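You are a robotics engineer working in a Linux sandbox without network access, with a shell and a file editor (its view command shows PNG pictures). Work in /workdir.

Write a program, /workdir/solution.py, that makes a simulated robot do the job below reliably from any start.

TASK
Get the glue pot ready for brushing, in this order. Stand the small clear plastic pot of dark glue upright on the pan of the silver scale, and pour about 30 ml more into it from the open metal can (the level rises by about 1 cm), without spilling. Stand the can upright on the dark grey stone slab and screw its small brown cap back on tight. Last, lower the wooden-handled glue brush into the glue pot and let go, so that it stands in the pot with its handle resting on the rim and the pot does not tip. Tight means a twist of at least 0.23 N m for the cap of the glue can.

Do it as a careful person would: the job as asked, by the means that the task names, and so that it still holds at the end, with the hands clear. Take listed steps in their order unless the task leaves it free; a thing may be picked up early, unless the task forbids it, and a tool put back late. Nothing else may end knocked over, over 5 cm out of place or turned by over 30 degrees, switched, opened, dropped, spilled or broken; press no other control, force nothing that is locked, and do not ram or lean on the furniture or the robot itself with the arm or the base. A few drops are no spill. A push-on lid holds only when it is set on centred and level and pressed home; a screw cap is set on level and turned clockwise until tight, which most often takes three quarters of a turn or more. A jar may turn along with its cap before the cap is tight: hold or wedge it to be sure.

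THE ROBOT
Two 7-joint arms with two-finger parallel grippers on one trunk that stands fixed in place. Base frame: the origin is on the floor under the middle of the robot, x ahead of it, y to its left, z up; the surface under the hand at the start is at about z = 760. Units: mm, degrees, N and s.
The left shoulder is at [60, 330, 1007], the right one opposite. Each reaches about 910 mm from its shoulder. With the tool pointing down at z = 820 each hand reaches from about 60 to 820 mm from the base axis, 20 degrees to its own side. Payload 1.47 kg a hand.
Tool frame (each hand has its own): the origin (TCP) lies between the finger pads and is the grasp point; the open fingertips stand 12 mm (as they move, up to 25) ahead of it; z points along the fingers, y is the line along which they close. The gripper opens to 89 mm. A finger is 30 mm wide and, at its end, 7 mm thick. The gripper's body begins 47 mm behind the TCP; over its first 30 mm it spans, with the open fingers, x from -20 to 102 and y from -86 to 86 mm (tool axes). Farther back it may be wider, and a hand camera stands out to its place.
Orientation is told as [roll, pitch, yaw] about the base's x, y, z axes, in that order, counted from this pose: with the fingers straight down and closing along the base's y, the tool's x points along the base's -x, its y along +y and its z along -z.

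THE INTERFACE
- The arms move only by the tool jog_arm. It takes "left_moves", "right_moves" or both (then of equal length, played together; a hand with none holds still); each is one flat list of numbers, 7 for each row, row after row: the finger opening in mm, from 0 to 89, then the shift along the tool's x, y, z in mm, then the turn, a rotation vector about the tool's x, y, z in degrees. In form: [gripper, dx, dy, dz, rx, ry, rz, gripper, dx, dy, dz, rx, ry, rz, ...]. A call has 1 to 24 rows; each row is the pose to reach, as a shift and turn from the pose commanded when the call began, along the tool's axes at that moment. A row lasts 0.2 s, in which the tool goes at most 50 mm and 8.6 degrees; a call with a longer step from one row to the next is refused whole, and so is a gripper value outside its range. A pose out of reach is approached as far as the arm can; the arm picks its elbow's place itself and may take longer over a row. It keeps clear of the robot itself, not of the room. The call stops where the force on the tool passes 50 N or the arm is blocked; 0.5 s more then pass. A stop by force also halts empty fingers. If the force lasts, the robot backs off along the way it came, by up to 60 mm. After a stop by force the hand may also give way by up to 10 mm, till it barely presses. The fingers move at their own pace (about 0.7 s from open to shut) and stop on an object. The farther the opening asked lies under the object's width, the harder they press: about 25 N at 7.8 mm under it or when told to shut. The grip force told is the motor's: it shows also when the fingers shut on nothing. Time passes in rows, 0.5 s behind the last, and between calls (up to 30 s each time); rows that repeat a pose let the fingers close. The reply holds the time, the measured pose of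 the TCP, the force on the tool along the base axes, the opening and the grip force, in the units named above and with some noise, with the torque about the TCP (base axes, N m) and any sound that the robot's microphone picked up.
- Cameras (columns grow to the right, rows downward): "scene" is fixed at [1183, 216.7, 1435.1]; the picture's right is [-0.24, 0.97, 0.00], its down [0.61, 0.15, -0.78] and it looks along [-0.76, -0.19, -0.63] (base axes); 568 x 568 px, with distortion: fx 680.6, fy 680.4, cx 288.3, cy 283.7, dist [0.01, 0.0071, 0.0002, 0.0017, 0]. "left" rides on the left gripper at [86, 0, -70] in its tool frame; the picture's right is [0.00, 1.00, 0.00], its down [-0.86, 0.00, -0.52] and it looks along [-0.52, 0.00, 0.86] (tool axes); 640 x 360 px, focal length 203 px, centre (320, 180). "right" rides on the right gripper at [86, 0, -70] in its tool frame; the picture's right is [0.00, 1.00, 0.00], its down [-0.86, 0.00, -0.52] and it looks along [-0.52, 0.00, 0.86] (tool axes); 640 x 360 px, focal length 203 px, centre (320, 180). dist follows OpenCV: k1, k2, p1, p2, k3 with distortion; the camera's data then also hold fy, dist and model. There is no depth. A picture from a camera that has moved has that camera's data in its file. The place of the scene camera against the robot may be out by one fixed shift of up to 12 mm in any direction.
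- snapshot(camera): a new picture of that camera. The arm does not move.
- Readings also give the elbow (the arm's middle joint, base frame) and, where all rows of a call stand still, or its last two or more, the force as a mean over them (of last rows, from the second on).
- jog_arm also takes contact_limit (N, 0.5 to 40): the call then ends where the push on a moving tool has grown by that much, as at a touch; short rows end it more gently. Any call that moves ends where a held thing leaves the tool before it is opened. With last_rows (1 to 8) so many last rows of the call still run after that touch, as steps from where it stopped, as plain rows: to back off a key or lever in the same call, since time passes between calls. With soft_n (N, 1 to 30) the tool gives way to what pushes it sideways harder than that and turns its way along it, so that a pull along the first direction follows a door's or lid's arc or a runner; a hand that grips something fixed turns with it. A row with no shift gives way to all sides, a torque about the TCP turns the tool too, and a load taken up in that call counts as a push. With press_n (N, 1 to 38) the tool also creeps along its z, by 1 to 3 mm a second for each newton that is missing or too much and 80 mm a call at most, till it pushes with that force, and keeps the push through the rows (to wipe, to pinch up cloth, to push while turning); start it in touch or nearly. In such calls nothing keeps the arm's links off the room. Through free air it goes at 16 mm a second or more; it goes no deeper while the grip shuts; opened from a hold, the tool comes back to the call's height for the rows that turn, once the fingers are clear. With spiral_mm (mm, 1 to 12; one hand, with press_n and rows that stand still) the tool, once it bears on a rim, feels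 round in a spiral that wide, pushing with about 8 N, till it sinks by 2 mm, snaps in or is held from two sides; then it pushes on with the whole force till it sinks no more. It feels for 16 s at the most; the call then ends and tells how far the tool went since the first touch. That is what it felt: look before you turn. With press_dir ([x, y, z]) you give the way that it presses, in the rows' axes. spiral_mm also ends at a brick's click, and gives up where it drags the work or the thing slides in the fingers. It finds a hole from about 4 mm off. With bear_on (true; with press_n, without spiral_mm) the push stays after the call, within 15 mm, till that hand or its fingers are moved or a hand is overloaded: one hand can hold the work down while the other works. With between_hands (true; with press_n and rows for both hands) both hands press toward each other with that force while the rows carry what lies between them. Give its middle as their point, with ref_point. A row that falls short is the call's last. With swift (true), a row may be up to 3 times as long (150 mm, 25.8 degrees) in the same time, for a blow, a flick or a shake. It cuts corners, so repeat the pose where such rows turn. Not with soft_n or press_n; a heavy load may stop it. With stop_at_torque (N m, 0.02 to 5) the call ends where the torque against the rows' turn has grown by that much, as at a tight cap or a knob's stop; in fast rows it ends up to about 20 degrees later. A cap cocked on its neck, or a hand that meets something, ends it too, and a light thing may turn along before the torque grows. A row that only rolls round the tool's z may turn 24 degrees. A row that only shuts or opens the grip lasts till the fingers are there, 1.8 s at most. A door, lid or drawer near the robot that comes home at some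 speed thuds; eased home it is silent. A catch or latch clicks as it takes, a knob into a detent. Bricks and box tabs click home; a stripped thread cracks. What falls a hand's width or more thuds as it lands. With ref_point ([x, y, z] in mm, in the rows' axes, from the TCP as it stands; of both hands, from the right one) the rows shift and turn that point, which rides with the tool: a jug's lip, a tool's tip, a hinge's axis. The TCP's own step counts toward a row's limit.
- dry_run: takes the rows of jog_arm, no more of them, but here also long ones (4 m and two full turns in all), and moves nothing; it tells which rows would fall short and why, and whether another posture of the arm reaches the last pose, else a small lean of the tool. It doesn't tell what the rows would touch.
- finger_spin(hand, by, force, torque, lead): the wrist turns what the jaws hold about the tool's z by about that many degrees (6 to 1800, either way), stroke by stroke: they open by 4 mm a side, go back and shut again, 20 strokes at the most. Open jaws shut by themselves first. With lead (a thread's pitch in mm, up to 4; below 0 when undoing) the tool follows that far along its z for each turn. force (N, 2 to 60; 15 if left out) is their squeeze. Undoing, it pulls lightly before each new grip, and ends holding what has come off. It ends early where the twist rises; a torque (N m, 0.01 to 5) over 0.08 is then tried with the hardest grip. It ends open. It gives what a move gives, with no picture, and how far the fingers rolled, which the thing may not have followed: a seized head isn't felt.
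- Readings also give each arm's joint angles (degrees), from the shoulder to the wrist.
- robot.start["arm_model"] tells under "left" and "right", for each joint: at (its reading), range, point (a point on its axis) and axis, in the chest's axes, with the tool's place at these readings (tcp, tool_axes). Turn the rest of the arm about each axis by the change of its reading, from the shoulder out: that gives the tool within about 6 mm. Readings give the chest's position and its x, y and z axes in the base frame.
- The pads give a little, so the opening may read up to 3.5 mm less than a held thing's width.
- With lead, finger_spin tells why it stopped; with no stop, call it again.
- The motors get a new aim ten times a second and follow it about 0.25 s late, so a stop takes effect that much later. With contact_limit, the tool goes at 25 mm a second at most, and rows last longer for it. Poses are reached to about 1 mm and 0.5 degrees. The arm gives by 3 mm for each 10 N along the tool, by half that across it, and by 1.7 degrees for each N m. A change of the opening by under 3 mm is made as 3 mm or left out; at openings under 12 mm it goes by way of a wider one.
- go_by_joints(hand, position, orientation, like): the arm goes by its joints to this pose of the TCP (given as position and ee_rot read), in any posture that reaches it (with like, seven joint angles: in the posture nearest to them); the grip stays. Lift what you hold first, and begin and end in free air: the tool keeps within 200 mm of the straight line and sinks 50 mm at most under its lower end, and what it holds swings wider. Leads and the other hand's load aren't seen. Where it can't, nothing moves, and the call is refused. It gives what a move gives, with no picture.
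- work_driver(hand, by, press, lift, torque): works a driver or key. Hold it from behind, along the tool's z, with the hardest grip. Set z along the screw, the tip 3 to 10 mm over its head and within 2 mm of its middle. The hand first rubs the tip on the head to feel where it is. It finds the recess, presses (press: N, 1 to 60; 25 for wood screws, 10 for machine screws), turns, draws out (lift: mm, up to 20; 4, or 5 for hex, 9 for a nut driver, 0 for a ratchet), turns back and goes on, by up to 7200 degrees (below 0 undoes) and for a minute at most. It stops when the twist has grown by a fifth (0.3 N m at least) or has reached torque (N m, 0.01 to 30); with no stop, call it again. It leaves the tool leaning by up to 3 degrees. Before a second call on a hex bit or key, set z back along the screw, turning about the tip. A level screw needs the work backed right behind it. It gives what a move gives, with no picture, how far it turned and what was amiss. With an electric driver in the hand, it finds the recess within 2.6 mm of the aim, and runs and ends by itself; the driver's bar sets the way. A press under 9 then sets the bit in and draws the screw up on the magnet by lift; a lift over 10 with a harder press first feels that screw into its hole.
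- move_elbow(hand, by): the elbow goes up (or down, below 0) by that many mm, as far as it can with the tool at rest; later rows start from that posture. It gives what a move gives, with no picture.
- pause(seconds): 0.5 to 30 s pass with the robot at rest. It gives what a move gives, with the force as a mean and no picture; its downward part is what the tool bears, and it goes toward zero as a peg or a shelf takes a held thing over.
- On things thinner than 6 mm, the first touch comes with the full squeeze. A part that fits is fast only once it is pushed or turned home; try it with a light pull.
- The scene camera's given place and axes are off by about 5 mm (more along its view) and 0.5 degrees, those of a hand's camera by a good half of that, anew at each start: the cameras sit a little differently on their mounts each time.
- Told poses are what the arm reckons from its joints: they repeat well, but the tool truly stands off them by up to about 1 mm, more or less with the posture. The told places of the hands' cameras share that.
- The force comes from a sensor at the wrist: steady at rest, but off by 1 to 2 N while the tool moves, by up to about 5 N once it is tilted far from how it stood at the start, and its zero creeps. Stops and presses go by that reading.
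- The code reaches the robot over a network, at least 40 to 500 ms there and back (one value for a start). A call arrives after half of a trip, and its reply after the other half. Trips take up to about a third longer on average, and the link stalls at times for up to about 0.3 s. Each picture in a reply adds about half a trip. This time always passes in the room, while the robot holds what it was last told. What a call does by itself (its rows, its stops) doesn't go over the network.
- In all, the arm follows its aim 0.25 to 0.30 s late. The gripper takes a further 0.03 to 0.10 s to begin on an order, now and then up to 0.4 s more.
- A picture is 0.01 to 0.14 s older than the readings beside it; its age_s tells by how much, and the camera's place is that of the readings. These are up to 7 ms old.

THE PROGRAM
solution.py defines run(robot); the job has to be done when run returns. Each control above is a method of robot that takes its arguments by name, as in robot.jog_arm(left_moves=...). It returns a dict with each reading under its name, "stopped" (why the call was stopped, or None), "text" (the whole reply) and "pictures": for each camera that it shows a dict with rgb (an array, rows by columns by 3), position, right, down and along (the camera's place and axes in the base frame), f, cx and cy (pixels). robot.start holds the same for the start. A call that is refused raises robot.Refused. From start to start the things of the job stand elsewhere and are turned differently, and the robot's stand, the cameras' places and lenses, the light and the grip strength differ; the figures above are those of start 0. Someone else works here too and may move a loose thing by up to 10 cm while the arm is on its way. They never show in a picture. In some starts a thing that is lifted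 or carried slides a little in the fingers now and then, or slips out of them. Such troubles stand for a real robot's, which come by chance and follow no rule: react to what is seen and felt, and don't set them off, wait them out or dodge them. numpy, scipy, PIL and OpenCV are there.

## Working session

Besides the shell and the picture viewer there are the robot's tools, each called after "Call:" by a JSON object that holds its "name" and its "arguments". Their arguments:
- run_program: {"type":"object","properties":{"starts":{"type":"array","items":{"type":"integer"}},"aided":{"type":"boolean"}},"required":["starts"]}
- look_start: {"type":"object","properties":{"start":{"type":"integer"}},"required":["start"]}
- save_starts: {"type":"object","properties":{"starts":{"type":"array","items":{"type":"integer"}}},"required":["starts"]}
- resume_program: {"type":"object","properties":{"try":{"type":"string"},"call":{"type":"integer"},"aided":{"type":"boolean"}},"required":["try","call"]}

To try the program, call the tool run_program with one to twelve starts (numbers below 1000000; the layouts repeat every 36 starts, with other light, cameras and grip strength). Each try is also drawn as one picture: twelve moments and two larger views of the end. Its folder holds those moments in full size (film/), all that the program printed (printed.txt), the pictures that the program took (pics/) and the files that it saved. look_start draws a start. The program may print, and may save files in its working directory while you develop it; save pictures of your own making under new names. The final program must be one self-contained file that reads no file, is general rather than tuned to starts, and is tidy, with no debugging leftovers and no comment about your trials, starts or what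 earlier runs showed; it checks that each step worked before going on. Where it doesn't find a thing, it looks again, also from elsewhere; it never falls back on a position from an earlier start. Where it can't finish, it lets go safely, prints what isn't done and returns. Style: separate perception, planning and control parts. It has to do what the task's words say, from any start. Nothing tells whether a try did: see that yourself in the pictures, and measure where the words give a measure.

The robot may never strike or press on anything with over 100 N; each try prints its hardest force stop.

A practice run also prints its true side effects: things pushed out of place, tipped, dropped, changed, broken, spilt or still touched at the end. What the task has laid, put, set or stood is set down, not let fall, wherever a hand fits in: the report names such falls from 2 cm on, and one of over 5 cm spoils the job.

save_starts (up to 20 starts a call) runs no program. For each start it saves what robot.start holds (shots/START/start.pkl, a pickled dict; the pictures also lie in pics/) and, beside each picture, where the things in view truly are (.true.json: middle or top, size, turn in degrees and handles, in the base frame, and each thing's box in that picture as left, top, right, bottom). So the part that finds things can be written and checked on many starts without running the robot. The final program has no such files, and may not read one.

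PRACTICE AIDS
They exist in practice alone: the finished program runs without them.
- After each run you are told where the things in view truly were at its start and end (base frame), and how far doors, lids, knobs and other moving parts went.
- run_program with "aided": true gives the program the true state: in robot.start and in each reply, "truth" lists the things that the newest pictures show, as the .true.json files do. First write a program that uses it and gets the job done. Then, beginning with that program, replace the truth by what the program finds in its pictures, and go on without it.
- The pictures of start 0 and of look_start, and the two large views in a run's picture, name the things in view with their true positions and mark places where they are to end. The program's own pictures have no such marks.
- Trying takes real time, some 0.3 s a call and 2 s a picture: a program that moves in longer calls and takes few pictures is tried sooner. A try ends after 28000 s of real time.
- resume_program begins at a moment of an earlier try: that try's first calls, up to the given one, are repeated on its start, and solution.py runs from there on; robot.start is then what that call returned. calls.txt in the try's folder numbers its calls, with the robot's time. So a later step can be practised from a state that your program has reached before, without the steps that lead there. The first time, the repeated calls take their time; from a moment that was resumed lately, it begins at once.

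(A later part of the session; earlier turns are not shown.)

```bash
cd /workdir; cat src/p1_perception.py
```

```text
# ======================================================================================
# Perception
# ======================================================================================

Part = namedtuple("Part", "cue points normals low high depth")
"""A convex upright prism of one colour cue; depth is how far in from its outline that holds."""
Sighting = namedtuple("Sighting", "pose score")


@dataclass(eq=False)
class Thing:
    """How a thing looks and how it is searched for. Its origin is the middle of its foot."""

    name: str
    parts: list
    step: float
    turns: tuple = (0,)
    least: float = 0.4  # the lowest score that counts as seen
    rod: bool = False


def disc(cue, radius, low, high, middle=(0, 0)):
    normals = heading(np.arange(0, 360, 15.0))[:, :2]
    return Part(cue, radius * normals + middle, normals, low, high, 0.45 * radius)


def block(cue, half, low, high, middle=(0, 0)):
    points, normals = [], []
    for axis, side in itertools.product((0, 1), (-1, 1)):
        count = 8 if half[1 - axis] >= 0.7 * half[axis] else 2
        for along in np.linspace(-0.8, 0.8, count + 2)[1:-1] * (1.0 if count == 2 else 1.25):
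            points.append(np.roll([side, along], axis) * half + middle)
            normals.append(np.roll([side, 0], axis))
    return Part(cue, np.array(points), np.array(normals), low, high, min(0.8 * min(half), 16))


def rod_end(at, outward):
    normals = np.tile([outward, 0.0], (3, 1))
    return Part("wood", vector(at, [-2, 0, 2]), normals, BRUSH_RADIUS, BRUSH_RADIUS, 12)


POT = Thing("glue pot", [disc("glue", 32, 2, 23)], 6)
HELD_POT = Thing("glue pot", POT.parts, 6, least=0.2)
CAN = Thing("can", [disc("black", 15, CAN_HEIGHT, CAN_HEIGHT)], 4)
HELD_CAN = Thing("can", [disc("dark", 15, CAN_HEIGHT, CAN_HEIGHT)], 4)
CAP = Thing("cap", [disc("brown", CAP_RADIUS, 0, CAP_HEIGHT)], 5)
CAP_ON_SIDE = Thing("cap", [block("brown", (CAP_HEIGHT / 2, CAP_RADIUS), 20, 20)], 4, tuple(range(-90, 90, 10)))
CAPPED_CAN = Thing("capped can", [disc("brown", CAP_RADIUS, CAP_SEAT, CAP_SEAT + CAP_HEIGHT)], 5, least=0.5)
SLAB = Thing("slab", [block("stone", (99, 99), 22, 27)], 12, tuple(range(0, 90, 9)), 0.35)
SCALE = Thing("scale", [block("silver", SCALE_HALF, 15, 18)], 12, tuple(range(0, 180, 9)), 0.35)
BUTTON = Thing("tare button", [disc("dark", 11, 19, 19)], 3)
BRUSH = Thing("brush", [block("grey", (12, 4.5), BRUSH_RADIUS, BRUSH_RADIUS),
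                        block("wood", (63.5, 6), BRUSH_RADIUS, BRUSH_RADIUS, (75.5, 0))],
              4, tuple(range(0, 360, 4)), 0.25, rod=True)
NEAR_BRUSH = Thing("brush", [BRUSH.parts[0], BRUSH.parts[1]._replace(cue="brown")],  # in the hand's shadow
                   4, BRUSH.turns, 0.25, rod=True)
HANDLE = Thing("brush handle", [block("wood", (42, 6), BRUSH_RADIUS, BRUSH_RADIUS, (97, 0))],
               4, rod=True)
HELD_BRUSH = Thing("brush", [rod_end(139, 1), rod_end(12, -1), rod_end(-30, -1)], 4, least=0.1, rod=True)


class View:
    """A picture with its camera, and maps of colour cues taken relative to the table top."""

    def __init__(self, picture, tool, gap, mount):
        self.picture, self.tool, self.gap = picture, tool, gap
        self.place = point_of(tool, mount)
        self.axes = np.array([picture["right"], picture["down"], picture["along"]], float)
        self.rgb = picture["rgb"].astype(np.float32) + 2
        self.cues = self._cues()
        hidden = self._own_hand()
        for cue in self.cues.values():
            cue[hidden] = np.nan

    def _cues(self):
        red, green, blue = np.moveaxis(self.rgb, -1, 0)
        tan = (red > 1.08 * green) & (red < 1.7 * green) & (green > 1.2 * blue) & (green > 60)
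        table = np.median(self.rgb[tan], 0) if tan.sum() > 500 else np.float32([225, 175, 105])
        red, light, blue = np.moveaxis(np.log(self.rgb / table), -1, 0)
        cool = blue - red
        redness = red - light + 0.33 * cool  # nil for the table, for grey and for any blend of them
        grey, not_scarlet = ramp(cool, 0.15, 0.45), ramp(redness, 0.46, 0.38)
        return {
            "glue": ramp(light, -0.25, -0.85) * ramp(cool, 0.55, 0.35) * not_scarlet,
            "black": ramp(light, -0.9, -1.7) * ramp(redness - ramp(light, -1.7, -5), 0.25, 0.15),
            "brown": ramp(redness, 0.025, 0.12) * not_scarlet,
            "stone": grey * ramp(light, 0.05, -0.15),
            "silver": grey * ramp(light, -0.65, -0.3),
            "grey": grey,
            "dark": ramp(np.exp(light), 0.8, 0.05),
            "wood": ramp(3 * redness - light, 0.0, 0.8) * (1 - grey),
        }

    def _own_hand(self):
        """Mask of the pixels that the camera's own gripper may cover."""
        mask = np.zeros(self.rgb.shape[:2], np.uint8)
        mask[332:] = 1
        half, share = self.gap / 2, self.gap / 89
        tip = 25 - 12 * share ** 3
        finger = grid([-16, 16], [half, half + 9], [tip - 44, tip])
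        link = np.vstack([grid([-19, 19], [half + 2, half + 21], [tip - 42]),
                          grid([-19, 19], [0.6 * half, 54 + 34 * share], [-58])])
        for corners, side in itertools.product((finger, link), (-1, 1)):
            outline = self.project(point_of(self.tool, corners * [1, side, 1]))
            cv2.fillConvexPoly(mask, cv2.convexHull(np.int32(np.round(outline))), 1)
        return cv2.dilate(mask, np.ones((3, 3), np.uint8)) > 0

    def project(self, points):
        picture = self.picture
        x, y, depth = np.moveaxis((points - self.place) @ self.axes.T, -1, 0)
        x, y = (np.where(depth > 5, part / np.maximum(depth, 5), 5.0) for part in (x, y))
        return picture["f"] * vector(x, y) + [picture["cx"] - 0.5, picture["cy"] - 0.5]

    def sample(self, image, points):
        """Values of an image of this view at points in space; NaN outside it."""
        column, row = np.moveaxis(self.project(points), -1, 0)
        return map_coordinates(image, [row, column], order=1, cval=np.nan)

    def pixel_size(self, place):
        return np.linalg.norm(place - self.place) / self.picture["f"]


def refine(score_of, start, span, rounds):
    """Climbs a score on shrinking grids; score_of takes rows of parameters and the grid's scale."""
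    best = np.array(start, float)
    steps = grid(*[np.linspace(-1, 1, 7) if width else [0.0] for width in span])
    for scale in 0.55 ** np.arange(rounds):
        trials = best + steps * span * scale
        scores = score_of(trials, scale)
        best = trials[scores >= scores.max() - 1e-3].mean(0)
    return best


def camera_offset(views):
    """How far a hand's camera sits from its told place, in tool axes, by its open fingers."""
    def edge_contrast(view, offsets):
        half, light = view.gap / 2, np.log(view.rgb.mean(-1))
        edges = [((-15, half, -21), (-15, half, 7), (-1, -1, 0)),
                 ((-11, half, 11.5), (10, half, 11.5), (0, -1, 1)),
                 ((15, half + 2.5, 11), (15, half + 6, 11), (1, 0, 1)),
                 ((15, half + 7, -3), (15, half + 7, 7), (1, 1, 0)),
                 ((15, half + 8, -21), (15, half + 8, -9), (1, 1, 0))]
        total = 0.0
        for (start, end, outward), side in itertools.product(edges, (-1, 1)):
            points = np.linspace(start, end, 8) + np.multiply.outer([-1, -0.4, 0.4, 1], outward)[:, None]
            values = view.sample(light, point_of(view.tool, points * [1, side, 1])
                                 - (offsets @ view.tool.axes.T)[:, None, None])
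            total += np.clip(values[:, 2:].mean(1) - values[:, :2].mean(1), -1, 2).mean(1)
        return total

    def score_of(offsets, _=None):
        return sum(edge_contrast(view, offsets) for view in views)

    coarse = grid(*[np.arange(-7, 7.1, 1.4)] * 3)
    return refine(score_of, coarse[score_of(coarse).argmax()], [1.5] * 3, 4)


def contrast(view, part, poses, reach):
    """For each pose: how much stronger the part's cue is inside its outline than outside."""
    eye = rotate(inverse(poses.axes), view.place - poses.place)
    facing = ((eye[:, None, :2] - part.points) * part.normals).sum(-1) > 0
    reach = min(max(reach, 2.2 * view.pixel_size(poses.place.mean(0))), part.depth)
    rings = part.points + reach * np.multiply.outer([-1, -0.4, 0.4, 1], part.normals)
    local = vector(rings[..., 0], rings[..., 1], np.where(facing, part.low, part.high)[:, None])
    points = poses.place[:, None, None] + local @ inverse(poses.axes)[:, None]
    values = view.sample(view.cues[part.cue], points)
    step = values[:, :2].mean(1) - values[:, 2:].mean(1)
    return np.nansum(step, 1) / np.maximum((~np.isnan(step)).sum(1), 0.6 * len(part.points))


def rolled_toward(view, poses):
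    """Poses of a round rod, rolled about its length until its top faces the camera."""
    middle, along = point_of(poses, BRUSH_RADIUS * UP), poses.axes[..., 0]
    side = np.cross(view.place - middle, along)
    side /= np.linalg.norm(side, axis=-1, keepdims=True)
    top = np.cross(along, side)
    return Pose(middle - BRUSH_RADIUS * top, np.stack([along, side, top], -1))


def match(views, thing, poses, reach):
    """How well a thing at each pose agrees with each view, from 0 to 1."""
    shown = [rolled_toward(view, poses) if thing.rod else poses for view in views]
    scores = np.array([[contrast(view, part, as_shown, reach) for part in thing.parts]
                       for view, as_shown in zip(views, shown)])
    return (scores.mean(1) + scores.min(1)) / 2


def judged(views, thing, pose):
    """A pose with its score, by the two views that agree with it best."""
    scores = match(views, thing, Pose(pose.place[None], pose.axes[None]), 1.6 * thing.step)[:, 0]
    return Sighting(pose, np.sort(scores)[-2:].mean())


def find_standing(views, thing, places):
    """The best sighting of a thing that stands at about one of these places."""
    first = thing.parts[0]
    reaches = np.abs((first.points * first.normals).sum(1))
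    probes = heading(np.arange(0, 360, 45.0)) * [[[0.6 * reaches.min()]], [[1.5 * reaches.max()]]]
    probes = places[:, None, None] + first.high * UP + probes
    values = np.sort(np.nan_to_num([view.sample(view.cues[first.cue], probes) for view in views]))
    promise = values[:, :, 0].mean(-1) - (values[:, :, 1].mean(-1) + values[:, :, 1, -2]) / 2
    likely = places[np.argsort(-np.maximum(promise, 0).sum(0))[:120]]
    trials = np.array([(*place, yaw) for place in likely for yaw in thing.turns])

    def score_of(rows, scale):
        return match(views, thing, upright(rows[:, :3], rows[:, 3]), 1.6 * thing.step * scale).mean(0)

    span = [thing.step, thing.step, 0, np.ptp(thing.turns[:2])]
    best = refine(score_of, trials[score_of(trials, 1).argmax()], span, 6)
    return judged(views, thing, upright(best[:3], best[3]))


def find_near(views, thing, place, within):
    offsets = np.arange(-within, within + 1, thing.step)
    return find_standing(views, thing, place + grid(offsets, offsets, [0]))


def corrected(view, thing, known, sighting):
    """A thing's pose by a new sighting; a flat look tells only how far aside it is."""
    sight_line = known.place + thing.parts[0].high * UP - view.place
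    shift, along = sighting.pose.place - known.place, heading(azimuth_of(sight_line))
    if spacing(sight_line, 0) > -1.4 * sight_line[2]:
        shift -= along * (along @ shift)
    return Pose(known.place + shift, sighting.pose.axes if thing.rod else known.axes)


def shows_hollow(view, cap):
    """Whether a cap, seen from straight above, is much darker within its rim than on it."""
    rings = np.multiply.outer([12, 17], heading(np.arange(0, 360, 10.0)))
    within, rim = np.nanmean(view.sample(np.log(view.rgb[..., 0]), cap + CAP_HEIGHT * UP + rings), 1)
    return within < rim - 0.17


def facing_display(views, scale, before):
    """Of a scale's two possible poses, the one with the tare button in place; in doubt, as before."""
    def support(pose):
        kept = pose.axes[:, 0] @ before.axes[:, 0] if before else 0
        return find_near(views, BUTTON, point_of(pose, TARE_BUTTON), 9).score + 0.06 * kept

    return max(scale, Pose(scale.place, scale.axes @ turn(UP, 180)), key=support)


Freedom = namedtuple("Freedom", "point bounds")
"""Bounds on how far a held thing shifts along its x, y and z, and turns about y at a point."""


def find_held(view, thing, grasped, freedom):
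    """Where a thing sits in the tool now, given how it was grasped."""
    def in_tool(rows):
        axes = grasped.axes @ turn([0, 1, 0], rows[..., 3])
        point = point_of(grasped, freedom.point + rows[..., :3])
        return Pose(point - rotate(axes, freedom.point), axes)

    def score_of(rows, scale):
        scores = match([view], thing, composed(view.tool, in_tool(rows)), 1.6 * thing.step * scale)[0]
        return scores - 0.002 * np.abs(rows[:, 3])

    trials = grid(*(np.arange(low, high + 1, 4.0) for low, high in freedom.bounds))
    span = [min(high - low, 4) for low, high in freedom.bounds]
    best = refine(score_of, trials[score_of(trials, 1).argmax()], span, 6)
    return Sighting(in_tool(best), score_of(best[None], 1)[0])


def find_leaning(views, pot, toward):
    """The best sighting of the brush as it leans in the pot, more or less toward an azimuth."""
    azimuths = toward + np.arange(-75, 76, 2.5)
    azimuth, lean, inset = grid(azimuths, np.arange(31, 48, 2.0), [18, 22, 26, 30]).T
    axes = turn(UP, azimuth) @ turn([0, 1, 0], lean - 90)
    tips = pot.place + 6 * UP - inset[:, None] * heading(azimuth)
    poses = Pose(tips - rotate(axes, BRUSH_TIP), axes)
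    scores = match(views, HANDLE, poses, 1.6 * HANDLE.step).max(0)
    best = scores.argmax()
    return Sighting(Pose(poses.place[best], poses.axes[best]), scores[best])


FONT = """
..+####+... ....+++.... ..++###+... ..++###+... .....+##+.. .########+.
.+######+.. ..+####.... .+#######+. .+#######.. ....+###+.. .###++#+#+.
.###..+##.. .+#####.... .###..+##+. +##+..+##+. ...++###+.. .##+.......
+##+...##+. .++.+##.... +##+...###. ++++...##+. ...++###+.. .##+.......
+##....##+. ....+##.... .......##+. .......##+. ..+#+++#+.. .##+.++....
+##....##+. ....+##.... ......+##+. ......+#+.. .+#++++#+.. +#######+..
+##....###. ....+##.... .....+##+.. ...+####... .+#+..+#+.. +########+.
+##....###. ....+##.... ....+###... ...++###+.. +++...+#+.. +##+...###.
+##....##+. ....+##.... ...+##+.... ......+##+. +++..+##+.. .......+##.
+##....##+. ....+##.... ..+##+..... .......+##. ##########+ .......+##+
+##+...##+. ....+##.... .+##+...... +#+....+##. +#########+ .++....+##.
.###..+##.. ....+##+... +###+.++++. +##+..+##+. ......##+.. +##+..+##+.
.+######+.. .+########+ +#########. .+#######+. ......##+.. .########..
..+####+... .+########+ +#########. ..+####+... ......##+.. ..+####+...

...+####... ##########. ..+++##++.. ..+#####+.. ...........
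..#######.. +#########. .+#######+. .+#######+. ...........
.+##+.+##+. ......+##+. .+##...###. .##+..+###. ...........
.##+...++.. ......+##.. .##+...+##. +##+...+##. ..+++++.+++
+##........ .....+##+.. .##+...+##. +##+...+##. .+#####+##+
+##+++++... .....##+... ..##+.+##+. +##+...+##+ .###..+###+
+########.. ....+##.... ..+#####+.. +###+.+###+ +##+...+##+
+###..+##+. ....##+.... ..##++###+. .+########+ +##+...+##+
+##+...+##. ...+##+.... .##+...+##. ..+###++##+ +##....+##+
+##....+##. ...###..... .##+...+##+ .......+##. +##....+##+
+##+...+##. ..+###..... .##+...+##+ .+++...+##. +##+...+##+
.###..+##+. ..+##+..... .###...+##. .###++###+. .###+.+###+
.+#######.. ..+##...... .+###++##+. .+######+.. .+########+
..+####++.. ..###...... ..+#####+.. ..++##++... ..+##+..##+
........... ........... ........... ........... .......+##+
........... ........... ........... ........... .##+...+##.
........... ........... ........... ........... .+###+###+.
........... ........... ........... ........... ..+####++..
"""


def glyph_images():
    """The display's signs 0 to 9 and g, at two pixels a millimetre."""
    images = []
    for rows in FONT.strip().split("\n\n"):
        for glyph in zip(*(row.split() for row in rows.splitlines())):
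            ink = np.float32([[".+#".index(mark) / 2 for mark in row] for row in glyph])
            ink = np.pad(ink, ((1, 19 - len(ink)), (0, 0)))
            images.append(cv2.GaussianBlur(cv2.resize(ink, None, fx=2, fy=2), (0, 0), 0.7))
    return images


def display_ink(view, scale):
    """The display as from straight above, two pixels a millimetre: how much darker than its ground."""
    across, down = np.meshgrid(np.arange(-60, 52, 0.5), np.arange(-30, 30, 0.5))
    points = point_of(scale, DISPLAY_MIDDLE + vector(-down, -across, 0))
    image = np.nan_to_num(view.sample(view.rgb[..., 1], points))
    ground = cv2.morphologyEx(cv2.GaussianBlur(image, (0, 0), 1), cv2.MORPH_CLOSE, np.ones((15, 15)))
    return np.clip(1 - image / (ground + 1), 0, 1).astype(np.float32)


def read_grams(ink):
    """The number before the unit, read from right to left, or None where it can't be read."""
    fits = np.array([cv2.dilate(cv2.matchTemplate(ink, glyph, cv2.TM_CCOEFF_NORMED), np.ones((3, 3)))
                     for glyph in glyph_images()])
    digit, unit = fits[:10].max(0), fits[10]
    total = unit[:, 100:] + digit[:, 66:-34] + digit[:, 44:-56].clip(0.6)
    row, first = np.unravel_index(total.argmax(), total.shape)
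    faint, figures = ink[row + 8:row + 30, first + 102:first + 120].mean() / 4, ""
    for column in range(first + 66, first - 1, -22):
        cell = ink[row:row + 30, column:column + 20]
        if len(figures) == 3 or cell[2:12, 2:].mean() < faint:
            sign = -1 if cell[16:25, 8:18].mean(1).max() > 2.5 * faint else 1
            return sign * int(figures) if figures else None
        if min(digit[row, column], unit[row, first + 100]) < 0.7:
            break
        figures = str(fits[:10, row, column].argmax()) + figures
    return None


Obstacle = namedtuple("Obstacle", "top half radius")
"""An upright box with rounded corners, from the floor to the pose of its top."""


def rests_within(place, pose, half, margin=0.0):
    local = rotate(inverse(pose.axes), place - pose.place)
    return np.all(np.abs(local[..., :2]) <= np.array(half) - margin, axis=-1)


class Bench(dict):
    """The pose at which each thing was last seen."""

    PLATFORMS = {SCALE: (SCALE_HALF, PAN_TOP), SLAB: (SLAB_HALF, SLAB_TOP)}
    BULK = [  # top of its middle, half sides, radius of its corners
        (POT, (0, 0, POT_HEIGHT), (0, 0), POT_RADIUS),
        (CAN, (0, 0, 135), (0, 0), CAN_RADIUS),
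        (CAN, (0, 0, CAP_SEAT + CAP_HEIGHT), (0, 0), NECK_RADIUS),
        (SCALE, (0, 0, PAN_TOP - TABLE), SCALE_HALF, 0),
        (SLAB, (0, 0, SLAB_TOP - TABLE), SLAB_HALF, 0),
        (BRUSH, (BRUSH_TIP[0] + BRUSH_LENGTH / 2, 0, 11), (BRUSH_LENGTH / 2 - 8, 0), 4),
    ]

    @property
    def pan(self):
        return Pose(point_of(self[SCALE], PAN_MIDDLE), self[SCALE].axes)

    @property
    def pot_on_pan(self):
        return rests_within(self[POT].place, self.pan, PAN_HALF, POT_RADIUS)

    @property
    def can_on_slab(self):
        return rests_within(self[CAN].place, self[SLAB], SLAB_HALF, CAN_RADIUS - 15)

    def search(self, views, thing):
        """The best sighting of a thing on the table or, if it is a loose one, on scale or slab."""
        places = grid(np.arange(290, 960, thing.step), np.arange(-470, 470, thing.step), [TABLE])
        if thing not in self.PLATFORMS:
            for platform, (half, top) in self.PLATFORMS.items():
                places[rests_within(places, self[platform], half), 2] = top
        if thing in (CAP, BRUSH):
            places = places[spacing(places, self[POT].place) > POT_RADIUS + 15]
        pose, score = find_standing(views, thing, places)
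        if thing is SCALE:
            pose = facing_display(views, pose, self.get(SCALE))
        return Sighting(pose, score)

    def obstacles(self, *without):
        return [Obstacle(Pose(point_of(self[thing], top), self[thing].axes), half, radius)
                for thing, top, half, radius in self.BULK if thing in self and thing not in without]
```

```bash
cd /workdir; sed -n 1,330p src/p3_control.py
```

```text
# ======================================================================================
# Control
# ======================================================================================

DOSE, DOSE_TOLERANCE = 30.5, 2.5  # ml
TIGHT = 0.28  # N m
NUDGE = 2.5  # so small a turn of the cap doesn't overshoot and spring back
MOST_PIVOT = 25.0  # of a thing between the fingers
MOST_ROUNDS = 30
STEPS = ("stand the pot on the scale", "top up the pot", "stand the can on the slab",
         "screw the cap on tight", "stand the brush in the pot")

EMPTY = Pose(np.zeros(3), np.eye(3))
Load = namedtuple("Load", "thing hold")
Leg = namedtuple("Leg", "hand undo")
"""Something that a hand has done, and the call that takes it back."""


class Hand:
    """One arm with its gripper and camera. It notes its legs on a trail that both hands share."""

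    def __init__(self, robot, side, readings, trail):
        self.robot, self.side, self.readings, self.trail = robot, side, readings, trail
        chest = Pose(np.array(readings["chest position"]), np.transpose(readings["chest axes"]))
        self.arm = Arm(readings["arm_model"][side], chest)
        self.aim, self.opening, self.mount = self.pose, OPEN, CAMERA_IN_TOOL
        self.load, self.in_tool = None, EMPTY

    def read(self, name):
        return np.array(self.readings[f"{self.side}_{name}"], float)

    @property
    def pose(self):
        turned = Rotation.from_euler("xyz", self.read("ee_rot"), degrees=True).as_matrix()
        return Pose(self.read("position"), turned @ FINGERS_DOWN)

    @property
    def load_pose(self):
        return composed(self.pose, self.in_tool)

    @property
    def is_low(self):
        return self.pose.place[2] < FREE_HEIGHT - 12

    def is_at(self, pose):
        return (np.linalg.norm(self.pose.place - pose.place) < 4
                and np.linalg.norm(turn_between(self.pose.axes, pose.axes)) < 3)

    def spans(self, hold):
        return abs(self.read("finger_gap") - hold.width) < 3.5

    def order(self, control, **arguments):
        """Makes a call and notes its readings; tells why it was stopped, if it was."""
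        try:
            reply = getattr(self.robot, control)(**arguments)
        except self.robot.Refused as refusal:
            raise Setback(f"the robot refused a move: {refusal}") from refusal
        self.readings.update(reply)
        return reply["stopped"]

    def note(self, undo, *arguments):
        self.trail.append(Leg(self, partial(undo, *arguments)))

    def look(self):
        picture = self.robot.snapshot(camera=self.side)["pictures"][self.side]
        return View(picture, self.pose, self.read("finger_gap"), self.mount)

    def calibrate_camera(self):
        self.mount = self.mount + camera_offset([self.look()])

    def borne(self):
        """The downward force on the hand at rest."""
        self.order("pause", seconds=1.0)
        return -self.read("mean force")[2]

    # ---- moving ----

    def rise(self):
        """Gets up to free air, from where alone the arm may go by its joints."""
        if self.is_low:
            self.follow([self.arm.raised(self.aim)], step=30)
        if self.is_low:
            raise Setback(f"the {self.side} hand can't get up")

    def go_by_joints(self, route):
        """Goes to the first pose of a route, in the posture planned for it."""
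        pose = route.way["enter"]
        with warnings.catch_warnings():
            warnings.simplefilter("ignore")  # at gimbal lock any of the angles' solutions will do
            angles = Rotation.from_matrix(pose.axes @ FINGERS_DOWN).as_euler("xyz", degrees=True)
        stopped = self.order("go_by_joints", hand=self.side, position=pose.place.tolist(),
                             orientation=angles.tolist(), like=route.postures["enter"].tolist())
        self.aim = self.pose
        if stopped:
            raise Setback(f"the {self.side} arm was stopped: {stopped}")

    def enter(self, route, opening):
        self.note(self.grip, OPEN)
        self.go_by_joints(route)
        self.grip(opening)

    def follow(self, poses, step=40.0, spin=7.0, **options):
        """Jogs through poses, of which a repeated one is a row's wait; tells what cut that short."""
        rows = []
        for begin, end in zip([self.aim, *poses], poses):
            shift, twist = end.place - begin.place, turn_between(begin.axes, end.axes)
            count = int(max(np.linalg.norm(shift) / step, np.linalg.norm(twist) / spin) - 1e-6) + 1
            rows += [Pose(begin.place + share * shift, begin.axes @ turn(twist, share))
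                     for share in np.arange(1, count + 1) / count]
        while rows:
            batch, rows = rows[:24], rows[24:]
            moves = [[self.opening, *seen_from(self.aim, row).place, *turn_between(self.aim.axes, row.axes)]
                     for row in batch]
            stopped = self.order("jog_arm", **{f"{self.side}_moves": np.ravel(moves).tolist()}, **options)
            if stopped or not self.is_at(batch[-1]):
                self.aim = self.pose
                return stopped or "it fell short"
            self.aim = batch[-1]
        return None

    def play(self, poses, **pace):
        """Like follow, where nothing should be met and the load should stay."""
        trouble = self.follow(poses, **pace)
        self.feel_load()
        if trouble:
            raise Setback(f"the {self.side} hand didn't get there: {trouble}")

    def note_pose(self):
        self.note(self.go_back, composed(self.aim, self.in_tool))

    def go_back(self, pose):
        self.play([carrying(pose, self.in_tool)], step=20 if self.load else 30, spin=4)

    def move(self, *poses, **pace):
        for pose in poses:
            self.note_pose()
            self.play([pose], **pace)

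    def carry(self, *poses, **pace):
        """Brings the load to these poses."""
        self.move(*(carrying(pose, self.in_tool) for pose in poses), **pace)

    def convey(self, pose, force):
        """Brings the load to a pose slowly, so that it is felt if it slides and meets something."""
        self.note(self.creep, composed(self.aim, self.in_tool), force, partial(self.check_load, 90))
        self.creep(pose, force, partial(self.check_load, 15))

    def creep(self, pose, force, on_touch):
        for _ in range(4):
            touched = self.follow([carrying(pose, self.in_tool)], step=5, spin=4, contact_limit=force)
            self.feel_load()
            if not touched:
                return
            on_touch()
        raise Setback(f"something is in the way of the {self.load.thing.name}")

    def settle(self, pose):
        """Goes to a pose in free air, and then makes up for what the reading shows is left."""
        self.follow([pose])
        self.aim = self.pose
        if np.linalg.norm(self.aim.place - pose.place) > 1.5:
            self.play([pose])

    def feel_to(self, pose, force):
        """Creeps toward a pose until something is touched; tells how much of the way is left."""
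        self.note_pose()
        for _ in range(3):
            before = self.pose.place
            if not self.follow([pose], step=5, contact_limit=force):
                break
            if np.linalg.norm(self.pose.place - before) < 2:
                break
        return np.linalg.norm(self.pose.place - pose.place)

    def lower_onto(self, pose, force, depth=10.0):
        """Lowers the load until it bears; tells how high over the pose that is."""
        tool = carrying(pose, self.in_tool)
        if not self.follow([shifted(tool, -depth * UP)], step=4, contact_limit=force):
            raise Setback(f"nothing bears the {self.load.thing.name}")
        return self.pose.place[2] - tool.place[2]

    # ---- holding ----

    def grip(self, opening):
        if opening != self.opening:
            self.opening = opening
            self.follow([self.aim])

    def shut_on(self, thing, hold, pose):
        if self.feel_to(pose, 5) > 3:
            raise Setback(f"the fingers met something on their way round the {thing.name}")
        self.note(self.grip, hold.opening)
        self.grip(0.0)
        if not self.spans(hold):
            raise Setback(f"the fingers have missed the {thing.name}")

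    def grasp(self, thing, hold, pose, lift):
        self.shut_on(thing, hold, pose)
        self.load, self.in_tool = Load(thing, hold), hold.in_tool
        self.note(self.put_back)
        self.play([shifted(self.aim, lift * UP)], step=10)

    def feel_load(self):
        if self.load and not self.spans(self.load.hold):
            name = self.load.thing.name
            self.unload()
            raise Setback(f"the {name} has left the fingers")

    def check_load(self, most_slide):
        """Looks where the load sits in the fingers and makes up for it; a far move is a setback."""
        thing, hold = self.load
        sighting = find_held(self.look(), thing, hold.in_tool, hold.freedom)
        if sighting.score < thing.least:
            raise Setback(f"the {thing.name} doesn't show in the fingers")
        made_up = carrying(composed(self.aim, self.in_tool), sighting.pose)
        self.in_tool = sighting.pose
        if made_up.place[2] > self.aim.place[2] + 8:
            self.play([made_up], step=10, spin=4)
        slide = seen_from(sighting.pose, EMPTY).place - seen_from(hold.in_tool, EMPTY).place
        pivot = turn_between(hold.in_tool.axes, sighting.pose.axes)
        if np.linalg.norm(slide) > most_slide or np.linalg.norm(pivot) > MOST_PIVOT:
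            raise Setback(f"the {thing.name} has moved in the fingers")

    def unload(self, opening=None):
        """The load is to stay where it is: the hand's way back now is to let go and draw out."""
        self.trail[:] = [leg for leg in self.trail if leg.hand is not self]
        self.note(self.leave, opening or self.load.hold.opening)
        self.load, self.in_tool = None, EMPTY

    def put_back(self):
        drop = self.load_pose.place[2] - TABLE + 10
        self.follow([shifted(self.aim, -drop * UP)], step=4, contact_limit=4)
        self.unload()

    def leave(self, opening):
        self.grip(opening)
        if self.is_low:
            self.follow([withdrawn(self.aim)], step=30)
        self.rise()
        self.grip(OPEN)


class Job:
    """The steps of the job. Each begins with free hands; the look round after it shows if it held."""

    def __init__(self, robot):
        self.bench, self.trail = Bench(), []
        readings = dict(robot.start)
        self.hands = self.left, self.right = [Hand(robot, side, readings, self.trail) for side in LOOKOUTS]
        self.vantages = iter(())
        self.grams_shown, self.poured = None, 0.0
        self.cap_set_on = self.cap_tight = False
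        self.brush_lean = None  # the azimuth toward which it was left leaning
        self.to_do = list(STEPS)

    # ---- keeping the arms apart ----

    def reach(self, hand, *later_postures):
        """What a hand has to plan with; the other arm is to go through the later postures."""
        other = self.right if hand is self.left else self.left
        postures = np.array([other.read("joint angles"), *later_postures])
        centres, radii = other.arm.balls(postures, other.read("finger_gap"))
        return Reach(hand.arm, hand.read("joint angles"), (np.vstack(centres), np.tile(radii, len(postures))))

    def park(self, hand, pose):
        for tries_left in (2, 1, 0):
            try:
                if not hand.is_at(pose):
                    hand.rise()
                    hand.go_by_joints(plan_rest(self.reach(hand), self.bench, pose))
                return
            except Setback:
                if not tries_left:
                    raise

    def back_out(self, legs_to_keep=0):
        """Takes back the legs of both hands, the last one first; a hand that is free goes to rest."""
        while len(self.trail) > legs_to_keep:
            hand, undo = self.trail.pop()
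            undo()
            if not any(leg.hand is hand for leg in self.trail):
                self.park(hand, LOOKOUTS[hand.side][0])

    def clear_hands(self):
        """Backs out all the way, whatever goes wrong on it; what is still held is put back."""
        while self.trail:
            try:
                self.back_out()
            except Setback as setback:
                print(f"While clearing the hands: {setback}.")

    # ---- keeping track of the bench ----

    def looks_round(self):
        """Yields more and more views, as the hands go from lookout to lookout."""
        views = [hand.look() for hand in self.hands if not hand.is_at(LOOKOUTS[hand.side][0])]
        for lookouts in zip(*LOOKOUTS.values()):
            for hand, lookout in zip(self.hands, lookouts):
                self.park(hand, lookout)
            views = views + [hand.look() for hand in self.hands]
            yield views

    def sight(self, thing, search):
        """The thing's pose, by as many views as it takes to be sure of it, or None."""
        self.vantages, vantages = itertools.tee(self.vantages)
        for views in vantages:
            sighting = search(views)
            if sighting.score > 0.5:  # more than one view alone can give
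                break
        for hand in self.hands:
            self.park(hand, LOOKOUTS[hand.side][0])
        return sighting.pose if sighting.score >= thing.least else None

    def find(self, thing):
        pose = self.sight(thing, lambda views: self.bench.search(views, thing))
        if pose is None:
            raise Setback(f"the {thing.name} is nowhere to be seen")
        self.bench[thing] = pose

    def refind(self, thing, hand, known, tolerance):
        """A thing's pose by a close look, provided that it is still about where it was."""
        view = hand.look()
        sighting = find_near([view], thing, known.place, 48)
        if sighting.score < thing.least or spacing(sighting.pose.place, known.place) > tolerance:
            raise Setback(f"the {thing.name} is not where it was")
        return corrected(view, thing, known, sighting)

    def confirm(self, thing):
        """Raises a setback if a thing shows elsewhere than before."""
        known, views = self.bench[thing], [hand.look() for hand in self.hands]
```

```bash
cd /workdir; sed -n 330,640p src/p3_control.py
```

```text
        known, views = self.bench[thing], [hand.look() for hand in self.hands]
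        sighting = find_near(views, thing, known.place, 120)
        clearer = sighting.score >= max(thing.least, judged(views, thing, known).score + 0.2)
        if clearer and spacing(sighting.pose.place, known.place) > 18:
            raise Setback(f"the {thing.name} has been moved")

    def next_step(self):
        """Looks the bench over; gives the first step that is still to do, or None."""
        bench, self.vantages = self.bench, self.looks_round()
        for thing in (SCALE, SLAB, POT):
            self.find(thing)
        if self.cap_set_on:
            capped = self.sight(CAPPED_CAN, lambda views: find_near(views, CAPPED_CAN, bench[CAN].place, 110))
            self.cap_set_on = capped is not None
            bench[CAN] = capped or bench[CAN]
        if not self.cap_set_on:
            self.find(CAN)
        brush_stands = self.brush_lean is not None and self.sight(
            HANDLE, lambda views: find_leaning(views, bench[POT], self.brush_lean)) is not None
        done = [bench.pot_on_pan, self.poured >= DOSE - DOSE_TOLERANCE, bench.can_on_slab,
                self.cap_set_on and self.cap_tight, brush_stands]
        self.to_do = [name for name, is_done in zip(STEPS, done) if not is_done]
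        steps = [self.stand_pot, self.top_up, self.stand_can, self.cap_can, self.stand_brush]
        return next((step for step, is_done in zip(steps, done) if not is_done), None)

    # ---- taking and leaving things ----

    def close_in(self, hand, thing, known, route, hold):
        """Follows a route, put right by ever closer looks, till just before its grasp; gives that."""
        hand.enter(route, hold.opening)
        way = {name: seen_from(known, pose) for name, pose in route.way.items()}
        for name, tolerance in (("far", 25), ("near", 20), ("poised", 10)):
            known = self.refind(thing, hand, known, tolerance)
            hand.move(composed(known, way[name]))
        return composed(known, way["take"])

    def set_down(self, hand, thing, pose, force):
        """Stands the load on its place, and leaves it there only if it bears at the right height."""
        hand.carry(shifted(pose, 14 * UP), step=15)
        hand.note_pose()
        if hand.lower_onto(pose, force) > 7:
            hand.check_load(60)
            if hand.lower_onto(pose, force) > 7:
                raise Setback(f"the {thing.name} bears too high up")
        self.bench[thing] = upright(at_height(hand.load_pose.place, pose.place[2]), 0)
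        hand.unload()

    # ---- the pot ----

    def stand_pot(self):
        hand, bench = self.left, self.bench
        route = plan_pot(self.reach(hand), bench)
        take = self.close_in(hand, POT, bench[POT], route, POT_HOLD)
        gate, over, put = (composed(route.way[name], POT_HOLD.in_tool) for name in ("gate", "over", "put"))
        hand.grasp(HELD_POT, POT_HOLD, take, gate.place[2] - bench[POT].place[2])
        hand.convey(gate, 2)
        self.confirm(SCALE)
        hand.check_load(15)
        hand.convey(over, 2)
        self.set_down(hand, POT, put, 3)

    # ---- the can ----

    def take_can(self):
        """Lifts the can; gives its weight, its route and the plan for pouring."""
        hand, bench = self.right, self.bench
        route, pour = plan_can(self.reach(hand), bench, can_spot(bench, self.left.arm, hand.arm))
        standing, held = (CAPPED_CAN, CAPPED_CAN) if self.cap_set_on else (CAN, HELD_CAN)
        take = self.close_in(hand, standing, bench[CAN], route, CAN_HOLD)
        unloaded = hand.borne()
        hand.grasp(held, CAN_HOLD, take, (route.way["lift"].place - route.way["take"].place)[2])
        hand.check_load(15)
        return hand.borne() - unloaded, route, pour

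    def read_scale(self):
        """The grams on the display, once two pictures in a row agree on them."""
        grams = None
        for _ in range(6):
            before, grams = grams, read_grams(display_ink(self.left.look(), self.bench[SCALE]))
            if grams is None:
                self.left.play([shifted(self.left.aim, [0, 4, 4])])
            elif grams == before:
                return grams
        raise Setback("the scale can't be read")

    def weigh_pot(self):
        """Books and tells the millilitres that the pot has gained since it was last weighed."""
        before, self.grams_shown = self.grams_shown, self.read_scale()
        gained = 0 if before is None else max(self.grams_shown - before, 0) / GLUE_DENSITY
        self.poured += gained
        return gained

    def top_up(self):
        hand, bench = self.right, self.bench
        weight, route, pour = self.take_can()
        dosing, tipped = Dosing(weight), partial(pouring, bench[POT].place, pour.azimuth)
        self.confirm(POT)
        hand.convey(composed(route.way["beside"], CAN_HOLD.in_tool), 3)
        legs_to_pot = len(self.trail)
        reading = plan_reading(self.reach(self.left, *pour.postures), bench)
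        self.left.enter(reading, NARROW)
        self.left.move(reading.way["look"])
        self.weigh_pot()
        hand.check_load(20)
        hand.carry(*(tipped(tilt) for tilt in (0, 30, 45, 60)), step=15, spin=3)
        hand.check_load(30)
        self.refind(POT, self.left, bench[POT], 12)
        self.dose(tipped, dosing)
        self.back_out(legs_to_pot)
        self.put_can_on_slab()

    def dose(self, tipped, dosing):
        """Pours in short dips of the can, each ending tipped back, and weighs the pot after each."""
        hand = self.right
        hand.note_pose()
        self.weigh_pot()
        while self.poured < DOSE - DOSE_TOLERANCE:
            tilt, rows = dosing.next_pour(DOSE - self.poured)
            if tilt > 112:
                raise Setback("the can gives no more")
            dry, wet = (carrying(tipped(angle), hand.in_tool) for angle in (tilt - 8, tilt))
            hand.play([dry] + [wet] * (rows + 1) + [dry] * 2, step=15, spin=2.7)
            dosing.note(tilt, rows, self.weigh_pot())
            hand.check_load(35)

    def stand_can(self):
        self.take_can()
        self.put_can_on_slab()

    def put_can_on_slab(self):
        hand, bench = self.right, self.bench
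        height = hand.load_pose.place[2]
        hand.check_load(35)
        self.confirm(SLAB)
        spot = can_spot(bench, self.left.arm, hand.arm)
        route = plan_setting(self.reach(hand), bench, spot, height, hand.in_tool)
        over, put = (composed(route.way[name], hand.in_tool) for name in ("over", "put"))
        hand.convey(over, 3)
        hand.check_load(60)
        self.set_down(hand, CAN, put, 4)

    # ---- the cap ----

    def cap_can(self):
        hand, bench = self.left, self.bench
        hold, self.cap_tight = cap_hold(hand.arm, bench[CAN].place), False
        is_fresh = not self.cap_set_on
        if self.cap_set_on:
            self.brace_can(CAPPED_CAN)
            route = plan_retightening(self.reach(hand), bench, hold)
            hand.grasp(CAP, hold, self.close_in(hand, CAPPED_CAN, bench[CAN], route, hold), 0)
            self.centre_cap()
        else:
            self.find(CAP)
            self.find(BRUSH)
            lie, is_upright = self.inspect_cap()
            if not is_upright:
                self.tip_cap(lie)
                return
            route = plan_cap(self.reach(hand), bench, hold)
            hand.grasp(CAP, hold, self.close_in(hand, CAP, bench[CAP], route, hold), 20)
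            hand.move(route.way["lift"], route.way["wait"], step=20)
            self.brace_can(CAN)
            way = plan_capping(self.reach(hand), bench, hold).way
            hand.move(way["rise"], way["hover"], step=25)
            self.seat_cap(composed(way["begin"], hold.in_tool).axes)
        self.tighten(is_fresh)

    def inspect_cap(self):
        """Looks straight down on the cap; tells which outline it shows, and if it is upright."""
        hand, bench = self.left, self.bench
        route = plan_inspection(self.reach(hand), bench)
        hand.enter(route, OPEN)
        hand.move(route.way["far"])
        view = hand.look()
        self.back_out(1)
        sightings = {lie: find_near([view], lie, bench[CAP].place, 40) for lie in TIPPING_HOLDS}
        lie = max(sightings, key=lambda lie: sightings[lie].score)
        if sightings[lie].score < lie.least:
            raise Setback("the cap is not where it was")
        bench[CAP] = sightings[lie].pose
        return lie, lie is CAP and not shows_hollow(view, bench[CAP].place)

    def tip_cap(self, lie):
        """Gives a fallen cap a quarter turn, with the hand that has more room for it."""
        self.back_out()
        routes, hold = {}, TIPPING_HOLDS[lie]
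        for hand in self.hands:
            with contextlib.suppress(Setback):
                routes[hand] = plan_tipping(self.reach(hand), self.bench, lie)
        if not routes:
            raise Setback("neither hand can get at the cap")
        hand, route = max(routes.items(), key=lambda item: item[1].room)
        hand.grasp(CAP, hold, self.close_in(hand, lie, self.bench[CAP], route, hold), 10)
        hand.move(route.way["lift"], route.way["over"], shifted(route.way["put"], 12 * UP), step=20, spin=6)
        if hand.feel_to(route.way["put"], 3) > 7:
            raise Setback("the cap bears too high up")
        hand.unload()

    def brace_can(self, looks):
        hand, bench = self.right, self.bench
        route = plan_brace(self.reach(hand), bench)
        take = self.close_in(hand, looks, bench[CAN], route, CAN_BRACE)
        hand.shut_on(CAN, CAN_BRACE, take)
        bench[CAN] = shifted(bench[CAN], take.place - route.way["take"].place)

    def centre_cap(self):
        """Looks where the cap sits between the fingers, at the height at which it was taken."""
        hand = self.left
        hand.in_tool = seen_from(hand.pose, self.refind(CAP, hand, hand.load_pose, 9))

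    def seat_cap(self, axes):
        """Lowers the cap onto the neck and feels round until it has sunk over it."""
        hand, bench = self.left, self.bench
        self.centre_cap()
        bench[CAN] = self.refind(CAN, hand, bench[CAN], 15)
        seat = Pose(bench[CAN].place + CAP_SEAT * UP, axes)
        self.cap_set_on = True  # unless the next look round shows otherwise
        hand.carry(shifted(seat, 22 * UP), step=15)
        hand.note_pose()
        if hand.lower_onto(seat, 4, depth=6) > 6:
            hand.follow([hand.aim] * 3, press_n=8, spiral_mm=4, press_dir=(-UP @ hand.aim.axes).tolist())
            hand.aim = hand.pose
        if not hand.spans(CAP_HOLD) or hand.load_pose.place[2] > seat.place[2] + 6:
            raise Setback("the cap hasn't gone over the neck")

    def twist(self):
        """The clockwise torque that passes from hand to hand about the can's axis."""
        return (self.left.read("ft_torque")[2] - self.right.read("ft_torque")[2]) / 2

    def nudge_tight(self, poses, slack):
        """Turns on in small steps; tells if two in a row have met the twist of a tight cap."""
        twist = 0.0
        for pose in poses:
            self.left.follow([pose])
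            before, twist = twist, self.twist() - slack
            if min(before, twist) >= TIGHT:
                return True
        return False

    def tighten(self, is_fresh):
        """Turns the cap clockwise in strokes until it seats, and then in nudges until it is tight."""
        hand = self.left
        cap, in_tool, turned = hand.load_pose, hand.in_tool, 0.0

        def stroke(angles):
            return [carrying(Pose(cap.place - THREAD_PITCH * min(turned + angle, 300) / 360 * UP,
                                  turn(UP, -angle) @ cap.axes), in_tool) for angle in angles]

        def reached():
            return -azimuth_of(cap.axes.T @ composed(hand.pose, in_tool).axes[:, 0])

        slack = self.twist()
        hand.note_pose()
        for _ in range(20):
            resists = hand.follow(stroke(np.linspace(5, STROKE, 10)), stop_at_torque=TIGHT)
            if hand.load:
                if resists and is_fresh:
                    raise Setback("the cap sits cocked on the neck")
                hand.unload()
            if resists and self.nudge_tight(stroke(np.arange(reached() + NUDGE, STROKE, NUDGE)), slack):
                self.cap_tight = True
                return
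            turned += reached()
            hand.grip(CAP_HOLD.width + 12)
            hand.settle(*stroke([0]))
            slack = self.twist()
            hand.grip(0.0)
            if not hand.spans(CAP_HOLD):
                raise Setback("the fingers have lost the cap")
        raise Setback("the cap turns without getting tight")

    # ---- the brush ----

    def stand_brush(self):
        hand, bench = self.right, self.bench
        self.find(BRUSH)
        self.park(self.left, ASIDE)
        route = plan_brush(self.reach(hand), bench)
        take = self.close_in(hand, NEAR_BRUSH, bench[BRUSH], route, BRUSH_HOLD)
        hand.grasp(HELD_BRUSH, BRUSH_HOLD, take, 25)
        hand.move(*(route.way[name] for name in ("lift", "pass", "nearby")), step=20, spin=5)
        hand.check_load(25)
        self.confirm(POT)
        way = plan_dip(self.reach(hand), bench, hand.in_tool).way
        above, rim, put = (composed(way[name], hand.in_tool) for name in ("above", "rim", "put"))
        hand.carry(above, step=25, spin=5)
        hand.check_load(25)
        hand.carry(rim, step=15)
        if hand.feel_to(carrying(put, hand.in_tool), 3) > 18:
            raise Setback("the brush has met the pot too high up")
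        self.brush_lean = azimuth_of(put.axes[:, 0])
        hand.unload(BRUSH_RELEASE)


def run(robot):
    job = Job(robot)
    for hand in job.hands:
        hand.calibrate_camera()
    for _ in range(MOST_ROUNDS):
        try:
            step = job.next_step()
            if step is None:
                print(f"Done: the pot has had {job.poured:.0f} ml of glue.")
                return
            step()
        except Setback as setback:
            print(f"Setback: {setback}.")
        job.clear_hands()
    print("Not done:", "; ".join(job.to_do))
```

View /workdir/runs/032_start31416/film.png

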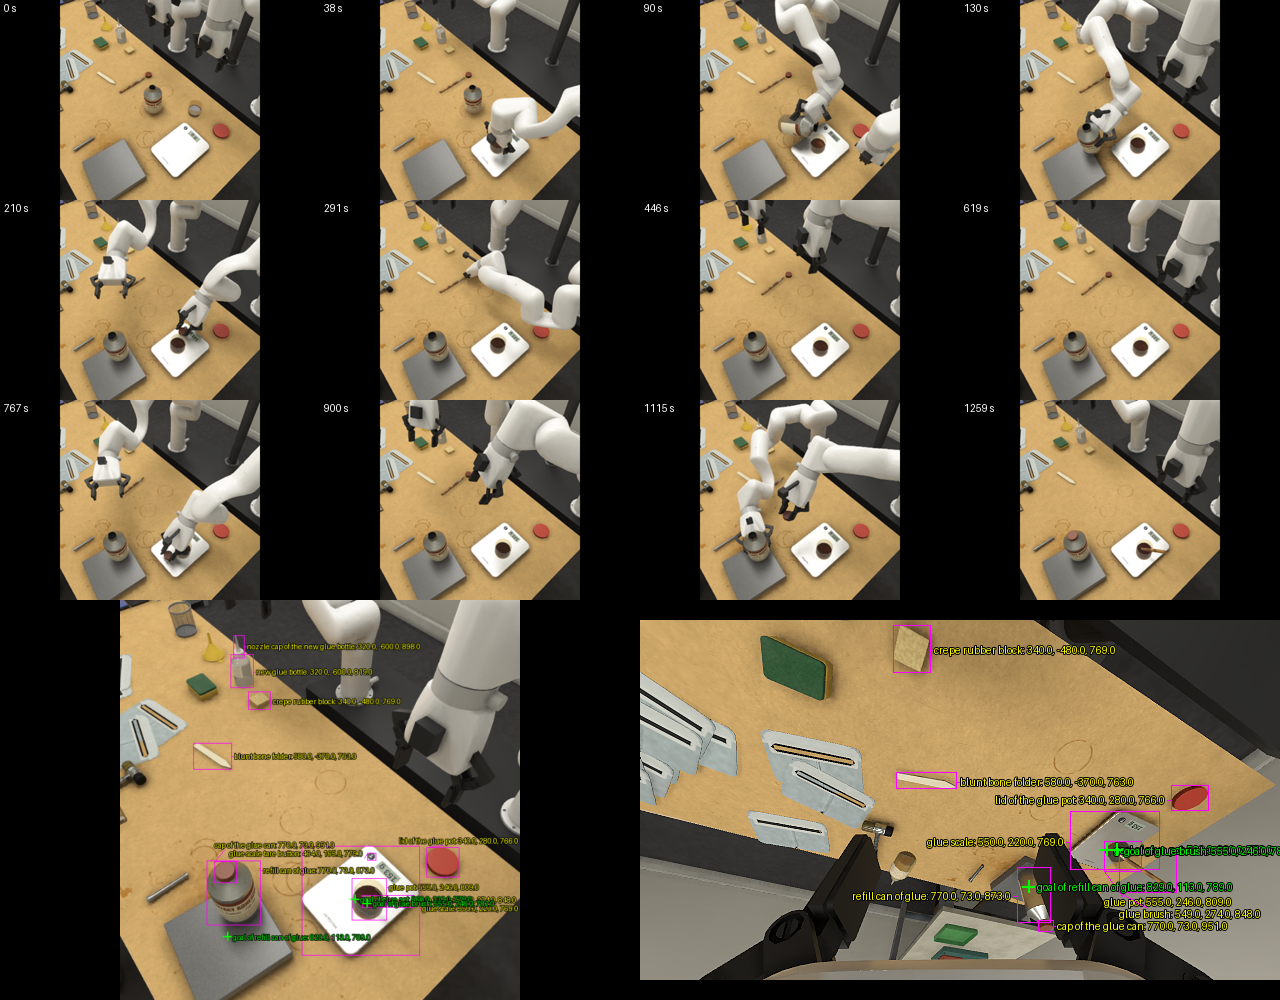

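```bash
cd /workdir; sed -n 95,215p runs/032_start31416/calls.txt | cut -c1-200; ls runs/032_start31416/pics | wc -l; ls runs/032_start31416/pics | head -20
```

```text
95 136.3 s jog_arm
96 137.7 s jog_arm
97 138.9 s jog_arm
98 141.0 s jog_arm
99 144.9 s go_by_joints
100 145.1 s snapshot
101 145.3 s snapshot
102 148.2 s go_by_joints
103 151.2 s go_by_joints
104 151.5 s snapshot
105 151.8 s snapshot
106 154.2 s go_by_joints
107 156.7 s go_by_joints
108 162.3 s go_by_joints
109 164.4 s go_by_joints
110 164.5 s snapshot
111 164.9 s snapshot
112 169.3 s go_by_joints
113 171.6 s go_by_joints
114 175.6 s go_by_joints
115 177.8 s jog_arm
116 177.9 s snapshot
117 179.7 s jog_arm
118 185.4 s go_by_joints
119 186.7 s jog_arm
120 186.8 s snapshot
121 189.2 s jog_arm
122 189.3 s snapshot
123 190.6 s jog_arm
124 190.8 s snapshot
125 191.8 s jog_arm
126 193.8 s jog_arm
127 194.9 s jog_arm
128 196.8 s jog_arm
129 197.8 s jog_arm
130 202.9 s jog_arm
131 210.0 s go_by_joints
132 210.2 s snapshot
133 211.6 s jog_arm
134 211.7 s snapshot
135 212.8 s jog_arm
136 213.0 s snapshot
137 214.5 s jog_arm
138 216.0 s jog_arm
139 222.5 s go_by_joints
140 227.6 s jog_arm
141 228.6 s jog_arm
142 230.8 s jog_arm
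143 232.0 s jog_arm
144 233.4 s jog_arm
145 235.5 s jog_arm
146 236.8 s jog_arm
147 242.4 s go_by_joints
148 242.5 s snapshot
149 242.8 s snapshot
150 245.8 s go_by_joints
151 248.2 s go_by_joints
152 248.3 s snapshot
153 248.6 s snapshot
154 251.0 s go_by_joints
155 253.6 s go_by_joints
156 259.2 s go_by_joints
157 261.4 s go_by_joints
158 261.6 s snapshot
159 261.8 s snapshot
160 266.4 s go_by_joints
161 269.1 s go_by_joints
162 272.1 s go_by_joints
163 273.8 s jog_arm
164 273.9 s snapshot
165 275.6 s jog_arm
166 280.2 s go_by_joints
167 281.5 s jog_arm
168 281.6 s snapshot
169 284.0 s jog_arm
170 284.2 s snapshot
171 285.3 s jog_arm
172 285.5 s snapshot
173 286.4 s jog_arm
174 288.5 s jog_arm
175 291.1 s jog_arm
176 292.1 s jog_arm
177 293.2 s jog_arm
178 298.1 s jog_arm
179 304.9 s go_by_joints
180 305.0 s snapshot
181 306.5 s jog_arm
182 306.7 s snapshot
183 308.0 s jog_arm
184 308.1 s snapshot
185 309.5 s jog_arm
186 311.1 s jog_arm
187 317.2 s go_by_joints
188 322.1 s jog_arm
189 323.1 s jog_arm
190 325.3 s jog_arm
191 326.4 s jog_arm
192 327.7 s jog_arm
193 329.7 s jog_arm
194 331.0 s jog_arm
195 335.4 s go_by_joints
196 335.5 s snapshot
197 335.8 s snapshot
198 338.7 s go_by_joints
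199 341.1 s go_by_joints
200 341.2 s snapshot
201 341.5 s snapshot
202 343.9 s go_by_joints
203 346.4 s go_by_joints
204 352.0 s go_by_joints
205 354.2 s go_by_joints
206 354.4 s snapshot
207 354.6 s snapshot
208 359.4 s go_by_joints
209 361.6 s go_by_joints
210 365.4 s go_by_joints
211 367.0 s jog_arm
212 367.1 s snapshot
213 368.9 s jog_arm
214 372.3 s go_by_joints
215 373.6 s jog_arm
388
000_left.json
000_left.png
000_right.json
000_right.png
000_scene.json
000_scene.png
001_left.json
001_left.png
002_right.json
002_right.png
003_left.json
003_left.png
004_right.json
004_right.png
008_left.json
008_left.png
009_right.json
009_right.png
011_left.json
011_left.png
```

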